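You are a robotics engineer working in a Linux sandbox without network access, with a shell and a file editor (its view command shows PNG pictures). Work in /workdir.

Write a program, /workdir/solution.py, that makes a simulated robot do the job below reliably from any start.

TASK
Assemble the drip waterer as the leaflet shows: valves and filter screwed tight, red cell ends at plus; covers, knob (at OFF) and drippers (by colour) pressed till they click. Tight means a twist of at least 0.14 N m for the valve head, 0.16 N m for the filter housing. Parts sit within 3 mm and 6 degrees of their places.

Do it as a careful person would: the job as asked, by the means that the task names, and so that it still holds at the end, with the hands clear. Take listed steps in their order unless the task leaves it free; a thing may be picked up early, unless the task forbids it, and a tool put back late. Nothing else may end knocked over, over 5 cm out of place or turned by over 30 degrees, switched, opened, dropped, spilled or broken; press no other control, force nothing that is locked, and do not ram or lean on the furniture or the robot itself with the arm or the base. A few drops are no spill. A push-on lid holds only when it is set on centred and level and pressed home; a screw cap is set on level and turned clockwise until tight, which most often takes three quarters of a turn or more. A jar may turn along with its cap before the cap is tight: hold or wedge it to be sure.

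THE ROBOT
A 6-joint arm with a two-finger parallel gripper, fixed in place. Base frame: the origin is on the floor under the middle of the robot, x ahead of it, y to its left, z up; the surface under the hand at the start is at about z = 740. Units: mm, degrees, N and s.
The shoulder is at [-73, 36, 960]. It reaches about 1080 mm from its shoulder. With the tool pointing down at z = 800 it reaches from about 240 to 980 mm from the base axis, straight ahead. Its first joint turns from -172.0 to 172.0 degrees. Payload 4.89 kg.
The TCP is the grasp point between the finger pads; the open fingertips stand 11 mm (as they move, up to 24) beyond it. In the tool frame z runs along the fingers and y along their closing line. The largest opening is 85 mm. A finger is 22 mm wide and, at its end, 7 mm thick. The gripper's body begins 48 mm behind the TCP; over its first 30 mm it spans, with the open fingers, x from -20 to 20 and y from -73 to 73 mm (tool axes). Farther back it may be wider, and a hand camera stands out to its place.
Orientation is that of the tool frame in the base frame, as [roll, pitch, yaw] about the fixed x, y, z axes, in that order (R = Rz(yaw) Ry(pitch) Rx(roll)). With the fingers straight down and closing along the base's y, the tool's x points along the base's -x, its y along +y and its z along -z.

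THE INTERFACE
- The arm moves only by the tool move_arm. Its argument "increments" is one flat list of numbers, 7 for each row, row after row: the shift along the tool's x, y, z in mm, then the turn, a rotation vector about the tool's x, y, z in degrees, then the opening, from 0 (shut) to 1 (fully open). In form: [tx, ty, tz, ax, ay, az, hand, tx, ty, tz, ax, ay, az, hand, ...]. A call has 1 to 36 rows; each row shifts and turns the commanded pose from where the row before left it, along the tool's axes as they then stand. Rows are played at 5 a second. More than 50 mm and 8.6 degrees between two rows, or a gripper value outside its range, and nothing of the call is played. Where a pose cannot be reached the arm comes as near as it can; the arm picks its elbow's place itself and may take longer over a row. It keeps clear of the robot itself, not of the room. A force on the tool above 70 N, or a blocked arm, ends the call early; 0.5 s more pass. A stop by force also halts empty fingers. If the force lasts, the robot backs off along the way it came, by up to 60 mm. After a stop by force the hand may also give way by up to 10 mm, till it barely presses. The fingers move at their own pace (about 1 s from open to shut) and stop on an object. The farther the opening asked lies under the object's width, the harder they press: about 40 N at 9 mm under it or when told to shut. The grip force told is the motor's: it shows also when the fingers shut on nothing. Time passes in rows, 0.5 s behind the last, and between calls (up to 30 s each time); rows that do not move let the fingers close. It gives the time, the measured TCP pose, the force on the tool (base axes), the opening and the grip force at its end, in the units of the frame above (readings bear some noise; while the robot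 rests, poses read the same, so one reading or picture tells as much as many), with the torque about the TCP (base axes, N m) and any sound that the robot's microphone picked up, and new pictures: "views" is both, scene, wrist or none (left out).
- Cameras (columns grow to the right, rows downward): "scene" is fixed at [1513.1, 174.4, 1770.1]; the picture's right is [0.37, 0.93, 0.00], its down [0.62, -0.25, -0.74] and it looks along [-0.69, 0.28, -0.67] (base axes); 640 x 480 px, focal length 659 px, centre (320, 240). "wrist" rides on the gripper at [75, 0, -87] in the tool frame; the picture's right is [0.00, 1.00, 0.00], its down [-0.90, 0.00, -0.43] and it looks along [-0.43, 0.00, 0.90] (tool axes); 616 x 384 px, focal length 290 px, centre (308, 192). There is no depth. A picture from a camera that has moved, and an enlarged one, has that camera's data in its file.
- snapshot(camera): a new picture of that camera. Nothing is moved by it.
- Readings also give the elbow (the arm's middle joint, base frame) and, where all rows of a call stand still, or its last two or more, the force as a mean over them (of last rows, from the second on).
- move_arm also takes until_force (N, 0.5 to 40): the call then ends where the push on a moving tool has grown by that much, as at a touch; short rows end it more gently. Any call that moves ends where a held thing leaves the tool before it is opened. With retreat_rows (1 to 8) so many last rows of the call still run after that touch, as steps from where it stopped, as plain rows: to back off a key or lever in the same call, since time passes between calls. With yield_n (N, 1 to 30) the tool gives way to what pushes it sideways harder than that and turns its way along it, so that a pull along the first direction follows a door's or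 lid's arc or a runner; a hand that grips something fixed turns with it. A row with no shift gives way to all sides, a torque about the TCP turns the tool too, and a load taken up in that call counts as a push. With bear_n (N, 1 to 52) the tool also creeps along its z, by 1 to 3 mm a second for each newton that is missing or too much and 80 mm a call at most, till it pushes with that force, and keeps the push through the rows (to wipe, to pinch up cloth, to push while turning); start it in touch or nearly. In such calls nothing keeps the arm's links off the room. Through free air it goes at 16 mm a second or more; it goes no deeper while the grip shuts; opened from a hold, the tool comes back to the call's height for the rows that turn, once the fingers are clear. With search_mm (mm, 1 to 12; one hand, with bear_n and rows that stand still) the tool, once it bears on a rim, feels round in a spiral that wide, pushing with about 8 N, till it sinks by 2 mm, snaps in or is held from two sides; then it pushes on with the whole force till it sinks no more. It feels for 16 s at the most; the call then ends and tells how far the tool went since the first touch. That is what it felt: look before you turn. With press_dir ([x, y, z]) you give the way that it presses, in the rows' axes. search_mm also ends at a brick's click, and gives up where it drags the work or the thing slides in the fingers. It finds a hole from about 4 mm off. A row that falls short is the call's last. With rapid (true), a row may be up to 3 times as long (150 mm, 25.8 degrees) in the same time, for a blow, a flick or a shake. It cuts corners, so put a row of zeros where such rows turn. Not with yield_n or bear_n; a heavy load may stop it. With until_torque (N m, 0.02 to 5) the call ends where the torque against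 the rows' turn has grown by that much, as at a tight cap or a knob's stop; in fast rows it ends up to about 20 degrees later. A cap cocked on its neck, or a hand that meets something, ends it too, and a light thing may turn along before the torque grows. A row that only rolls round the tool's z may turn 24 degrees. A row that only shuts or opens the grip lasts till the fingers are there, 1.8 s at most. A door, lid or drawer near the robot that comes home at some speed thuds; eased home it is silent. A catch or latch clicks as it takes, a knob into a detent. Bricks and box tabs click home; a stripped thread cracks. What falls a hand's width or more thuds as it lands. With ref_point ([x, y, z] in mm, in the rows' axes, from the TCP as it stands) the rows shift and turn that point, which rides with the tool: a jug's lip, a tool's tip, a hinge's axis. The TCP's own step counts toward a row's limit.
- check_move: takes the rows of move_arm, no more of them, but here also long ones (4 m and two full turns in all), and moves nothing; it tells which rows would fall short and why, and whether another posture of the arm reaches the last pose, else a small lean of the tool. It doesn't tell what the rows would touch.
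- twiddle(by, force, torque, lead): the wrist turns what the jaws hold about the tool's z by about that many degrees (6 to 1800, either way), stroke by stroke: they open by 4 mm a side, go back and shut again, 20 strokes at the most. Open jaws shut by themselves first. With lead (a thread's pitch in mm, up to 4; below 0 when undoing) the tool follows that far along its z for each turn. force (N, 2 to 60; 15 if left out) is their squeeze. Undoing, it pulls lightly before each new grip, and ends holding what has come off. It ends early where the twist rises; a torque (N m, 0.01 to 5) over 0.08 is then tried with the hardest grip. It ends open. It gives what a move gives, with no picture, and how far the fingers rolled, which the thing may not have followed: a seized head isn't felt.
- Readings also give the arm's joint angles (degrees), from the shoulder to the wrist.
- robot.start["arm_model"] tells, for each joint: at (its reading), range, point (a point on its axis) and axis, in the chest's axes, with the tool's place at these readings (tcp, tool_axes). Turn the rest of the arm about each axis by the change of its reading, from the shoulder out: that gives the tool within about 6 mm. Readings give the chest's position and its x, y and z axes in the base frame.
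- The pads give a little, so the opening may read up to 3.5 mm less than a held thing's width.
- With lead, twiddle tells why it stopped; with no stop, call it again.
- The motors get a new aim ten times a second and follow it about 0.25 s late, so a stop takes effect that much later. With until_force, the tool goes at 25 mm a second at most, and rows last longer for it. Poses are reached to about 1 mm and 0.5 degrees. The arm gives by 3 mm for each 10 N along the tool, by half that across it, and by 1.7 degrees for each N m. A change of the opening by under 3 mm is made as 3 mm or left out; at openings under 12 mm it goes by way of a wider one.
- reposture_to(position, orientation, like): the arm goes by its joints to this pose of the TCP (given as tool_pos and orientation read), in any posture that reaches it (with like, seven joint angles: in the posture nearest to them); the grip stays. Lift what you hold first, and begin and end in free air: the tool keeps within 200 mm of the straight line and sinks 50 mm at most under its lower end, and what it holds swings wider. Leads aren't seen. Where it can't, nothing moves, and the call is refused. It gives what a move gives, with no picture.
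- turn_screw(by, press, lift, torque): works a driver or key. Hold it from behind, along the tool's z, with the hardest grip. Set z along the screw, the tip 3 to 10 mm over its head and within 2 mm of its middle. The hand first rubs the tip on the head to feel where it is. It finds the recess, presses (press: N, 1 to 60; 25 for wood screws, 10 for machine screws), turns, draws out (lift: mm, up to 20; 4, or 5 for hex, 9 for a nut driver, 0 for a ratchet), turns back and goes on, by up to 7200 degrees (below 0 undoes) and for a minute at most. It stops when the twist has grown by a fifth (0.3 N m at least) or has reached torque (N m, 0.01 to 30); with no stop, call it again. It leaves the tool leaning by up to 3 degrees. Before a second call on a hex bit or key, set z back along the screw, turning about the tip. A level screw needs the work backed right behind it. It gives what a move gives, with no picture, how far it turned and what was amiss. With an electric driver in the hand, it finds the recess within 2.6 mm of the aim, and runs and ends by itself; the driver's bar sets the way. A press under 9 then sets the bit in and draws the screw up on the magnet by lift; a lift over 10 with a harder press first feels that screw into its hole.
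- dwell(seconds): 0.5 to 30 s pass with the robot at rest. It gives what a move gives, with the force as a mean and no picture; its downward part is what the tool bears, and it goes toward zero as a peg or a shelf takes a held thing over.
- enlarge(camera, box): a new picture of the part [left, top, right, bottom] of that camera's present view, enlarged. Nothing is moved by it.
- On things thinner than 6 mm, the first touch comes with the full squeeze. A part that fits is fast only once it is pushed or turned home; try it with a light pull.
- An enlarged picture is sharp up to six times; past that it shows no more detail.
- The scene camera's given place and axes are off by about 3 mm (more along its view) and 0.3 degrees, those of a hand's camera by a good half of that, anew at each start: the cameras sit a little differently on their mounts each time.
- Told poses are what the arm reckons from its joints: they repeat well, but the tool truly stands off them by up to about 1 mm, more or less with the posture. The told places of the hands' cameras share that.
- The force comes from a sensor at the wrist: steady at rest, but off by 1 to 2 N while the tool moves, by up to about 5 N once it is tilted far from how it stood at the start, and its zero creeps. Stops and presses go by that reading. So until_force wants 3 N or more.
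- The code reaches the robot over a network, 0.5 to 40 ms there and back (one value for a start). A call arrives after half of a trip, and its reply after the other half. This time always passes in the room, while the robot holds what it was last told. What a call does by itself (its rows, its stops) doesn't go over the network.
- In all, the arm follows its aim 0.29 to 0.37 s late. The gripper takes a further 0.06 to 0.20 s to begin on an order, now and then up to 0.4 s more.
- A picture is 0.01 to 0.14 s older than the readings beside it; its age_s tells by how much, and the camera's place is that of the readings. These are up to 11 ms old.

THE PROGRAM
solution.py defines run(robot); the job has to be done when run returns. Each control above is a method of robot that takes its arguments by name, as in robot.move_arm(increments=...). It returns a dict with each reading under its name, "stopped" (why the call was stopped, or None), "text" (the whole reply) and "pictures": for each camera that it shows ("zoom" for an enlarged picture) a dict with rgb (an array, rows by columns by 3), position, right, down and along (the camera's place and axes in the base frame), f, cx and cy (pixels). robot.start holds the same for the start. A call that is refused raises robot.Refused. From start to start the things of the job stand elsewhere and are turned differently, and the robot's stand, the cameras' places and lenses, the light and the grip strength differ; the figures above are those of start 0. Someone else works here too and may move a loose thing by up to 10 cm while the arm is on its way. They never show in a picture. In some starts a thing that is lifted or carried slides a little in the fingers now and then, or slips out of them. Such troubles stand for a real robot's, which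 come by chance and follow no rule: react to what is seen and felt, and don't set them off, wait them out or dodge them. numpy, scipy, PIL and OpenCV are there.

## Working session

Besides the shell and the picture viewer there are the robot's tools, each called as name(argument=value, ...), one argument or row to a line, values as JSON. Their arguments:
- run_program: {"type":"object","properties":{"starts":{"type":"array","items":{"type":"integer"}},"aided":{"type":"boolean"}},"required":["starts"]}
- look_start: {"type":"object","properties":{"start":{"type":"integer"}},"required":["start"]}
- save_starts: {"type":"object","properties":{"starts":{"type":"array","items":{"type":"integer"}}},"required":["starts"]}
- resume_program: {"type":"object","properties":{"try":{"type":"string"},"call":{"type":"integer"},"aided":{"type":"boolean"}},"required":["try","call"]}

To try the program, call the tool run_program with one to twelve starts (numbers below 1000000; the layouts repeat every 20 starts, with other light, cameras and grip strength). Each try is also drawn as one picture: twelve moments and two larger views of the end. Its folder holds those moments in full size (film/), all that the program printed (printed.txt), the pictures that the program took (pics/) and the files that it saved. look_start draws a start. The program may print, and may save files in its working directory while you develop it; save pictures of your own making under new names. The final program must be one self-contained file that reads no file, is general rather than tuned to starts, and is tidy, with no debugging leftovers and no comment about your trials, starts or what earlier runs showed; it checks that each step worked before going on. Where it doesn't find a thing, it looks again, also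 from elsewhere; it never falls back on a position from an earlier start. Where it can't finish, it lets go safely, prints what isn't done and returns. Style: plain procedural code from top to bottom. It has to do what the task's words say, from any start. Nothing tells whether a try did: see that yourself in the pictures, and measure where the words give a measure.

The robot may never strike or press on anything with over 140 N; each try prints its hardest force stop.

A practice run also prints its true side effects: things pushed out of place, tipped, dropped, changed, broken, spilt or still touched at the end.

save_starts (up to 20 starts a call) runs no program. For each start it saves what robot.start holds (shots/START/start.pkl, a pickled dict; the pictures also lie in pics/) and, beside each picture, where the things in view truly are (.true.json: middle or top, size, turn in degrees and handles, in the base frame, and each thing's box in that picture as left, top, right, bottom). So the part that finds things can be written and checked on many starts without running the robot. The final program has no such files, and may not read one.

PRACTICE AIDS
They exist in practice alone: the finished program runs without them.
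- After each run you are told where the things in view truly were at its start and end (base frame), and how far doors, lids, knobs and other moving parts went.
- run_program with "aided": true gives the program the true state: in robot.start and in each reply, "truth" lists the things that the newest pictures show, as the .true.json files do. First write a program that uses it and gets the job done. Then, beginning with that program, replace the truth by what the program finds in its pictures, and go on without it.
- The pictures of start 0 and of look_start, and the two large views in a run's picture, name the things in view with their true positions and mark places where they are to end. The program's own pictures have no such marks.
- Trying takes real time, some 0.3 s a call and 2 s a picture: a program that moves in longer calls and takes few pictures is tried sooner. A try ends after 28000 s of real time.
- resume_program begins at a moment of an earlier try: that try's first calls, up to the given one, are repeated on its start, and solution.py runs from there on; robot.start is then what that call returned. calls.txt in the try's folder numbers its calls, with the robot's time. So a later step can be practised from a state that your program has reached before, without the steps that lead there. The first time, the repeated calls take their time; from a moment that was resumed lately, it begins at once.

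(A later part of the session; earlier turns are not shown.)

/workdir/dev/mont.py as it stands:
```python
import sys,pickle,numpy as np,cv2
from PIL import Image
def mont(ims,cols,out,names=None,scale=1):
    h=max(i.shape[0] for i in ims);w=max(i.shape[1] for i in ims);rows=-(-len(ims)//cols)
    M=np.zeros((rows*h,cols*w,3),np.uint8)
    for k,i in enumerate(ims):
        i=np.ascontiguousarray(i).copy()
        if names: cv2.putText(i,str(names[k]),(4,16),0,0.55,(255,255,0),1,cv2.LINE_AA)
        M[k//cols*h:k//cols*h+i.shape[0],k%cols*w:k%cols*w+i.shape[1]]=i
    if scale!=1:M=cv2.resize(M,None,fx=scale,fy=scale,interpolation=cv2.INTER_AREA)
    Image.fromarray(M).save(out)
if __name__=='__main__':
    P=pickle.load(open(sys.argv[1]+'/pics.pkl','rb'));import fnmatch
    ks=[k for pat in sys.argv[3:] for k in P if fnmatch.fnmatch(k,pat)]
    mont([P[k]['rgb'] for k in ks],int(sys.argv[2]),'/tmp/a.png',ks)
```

View /tmp/cells.png

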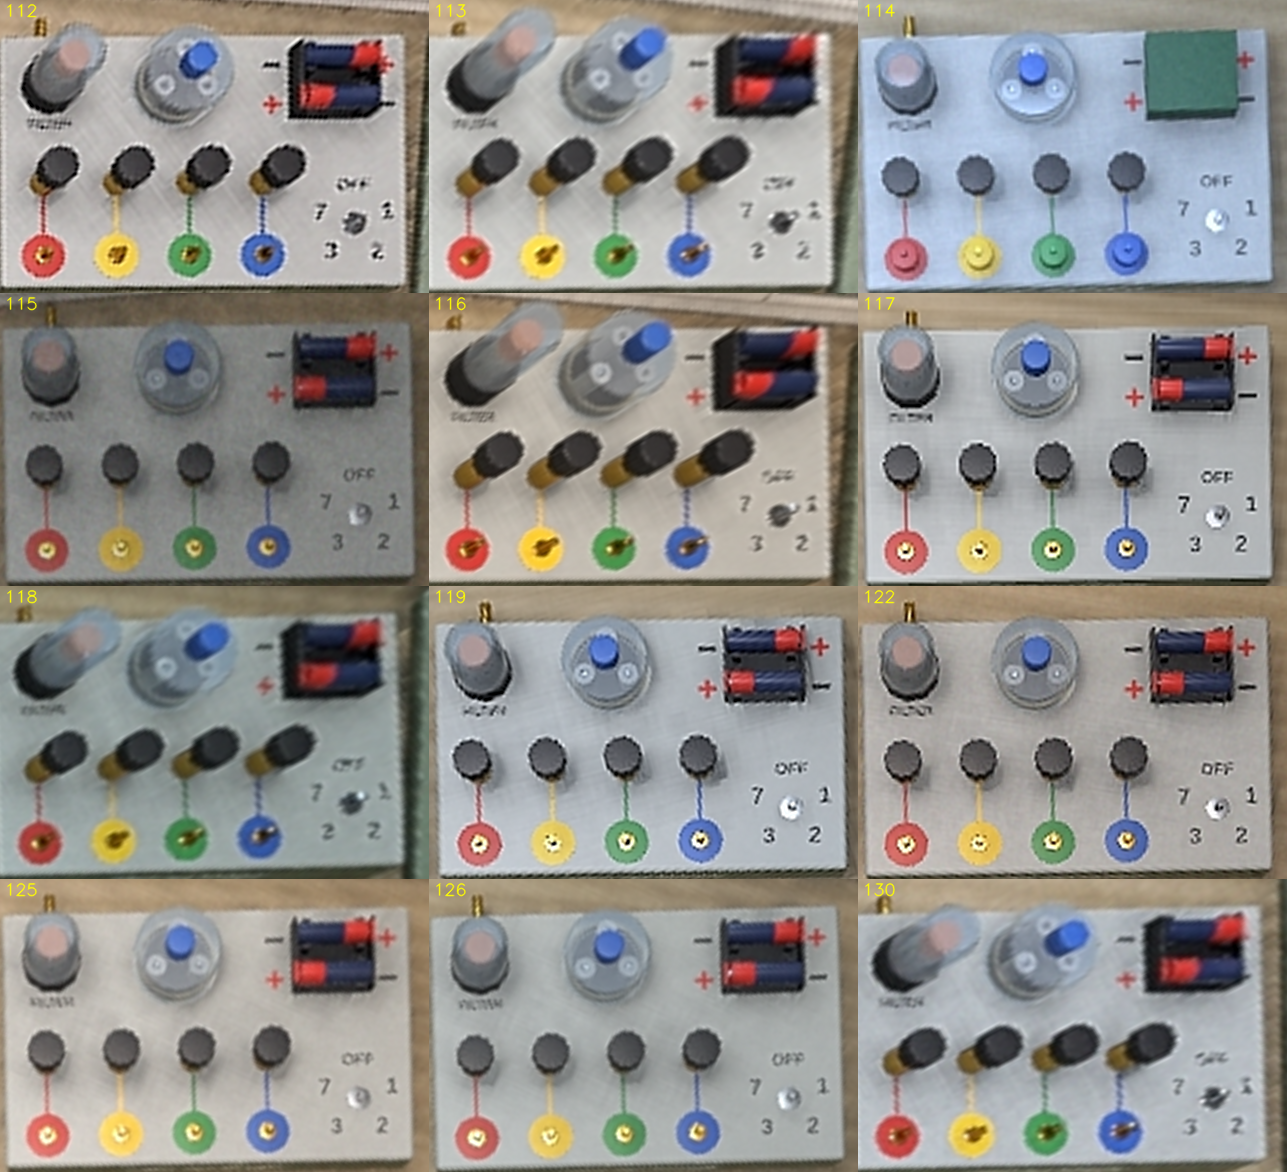

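View /tmp/ends.png

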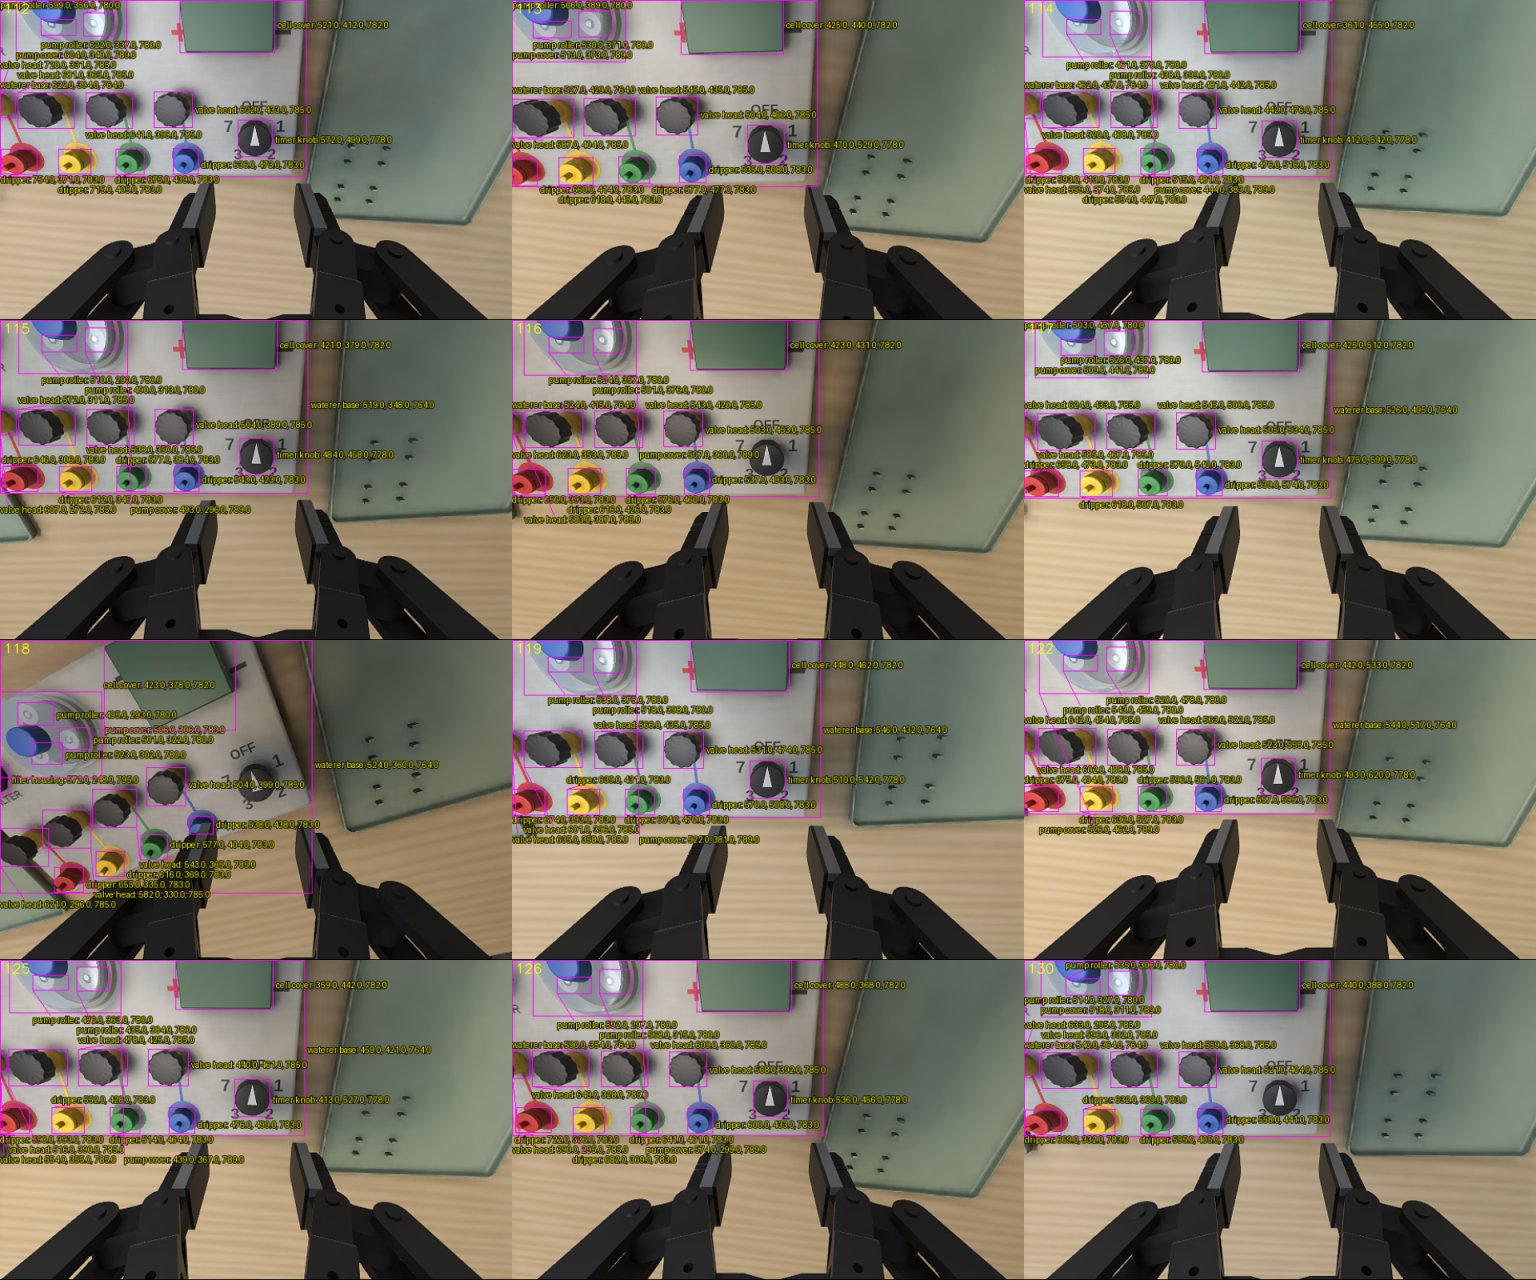

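```bash
cd /workdir && python3 - <<'EOF'
import sys,glob,numpy as np;sys.path.insert(0,'dev')
from mont import mont
from PIL import Image
fs=sorted(glob.glob('runs/034_start114/pics/*_scene.png'),key=lambda f:int(f.split('/')[-1].split('_')[0]))[-7:-4]
mont([np.array(Image.open(f).convert('RGB').crop((160,100,520,330))) for f in fs],3,'/tmp/a.png',[f.split('/')[-1] for f in fs],1.4)
EOF
md5sum solution.py; grep -c "DEV\|trace\|truth\|open(" solution.py; python3 -m py_compile solution.py && echo ok
```

```text
a9812f3d8aa2b251c75f6a97a0c8bc1e  solution.py
0
ok
```

View /tmp/a.png

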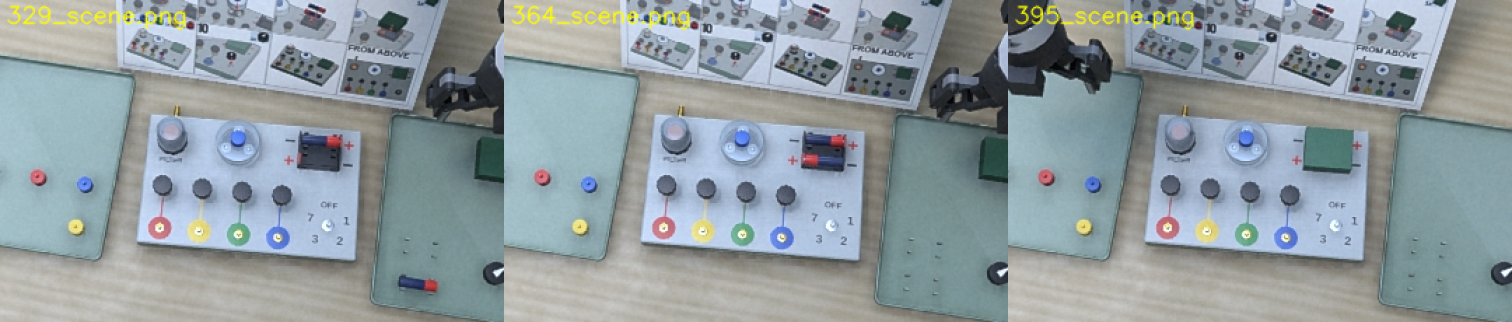

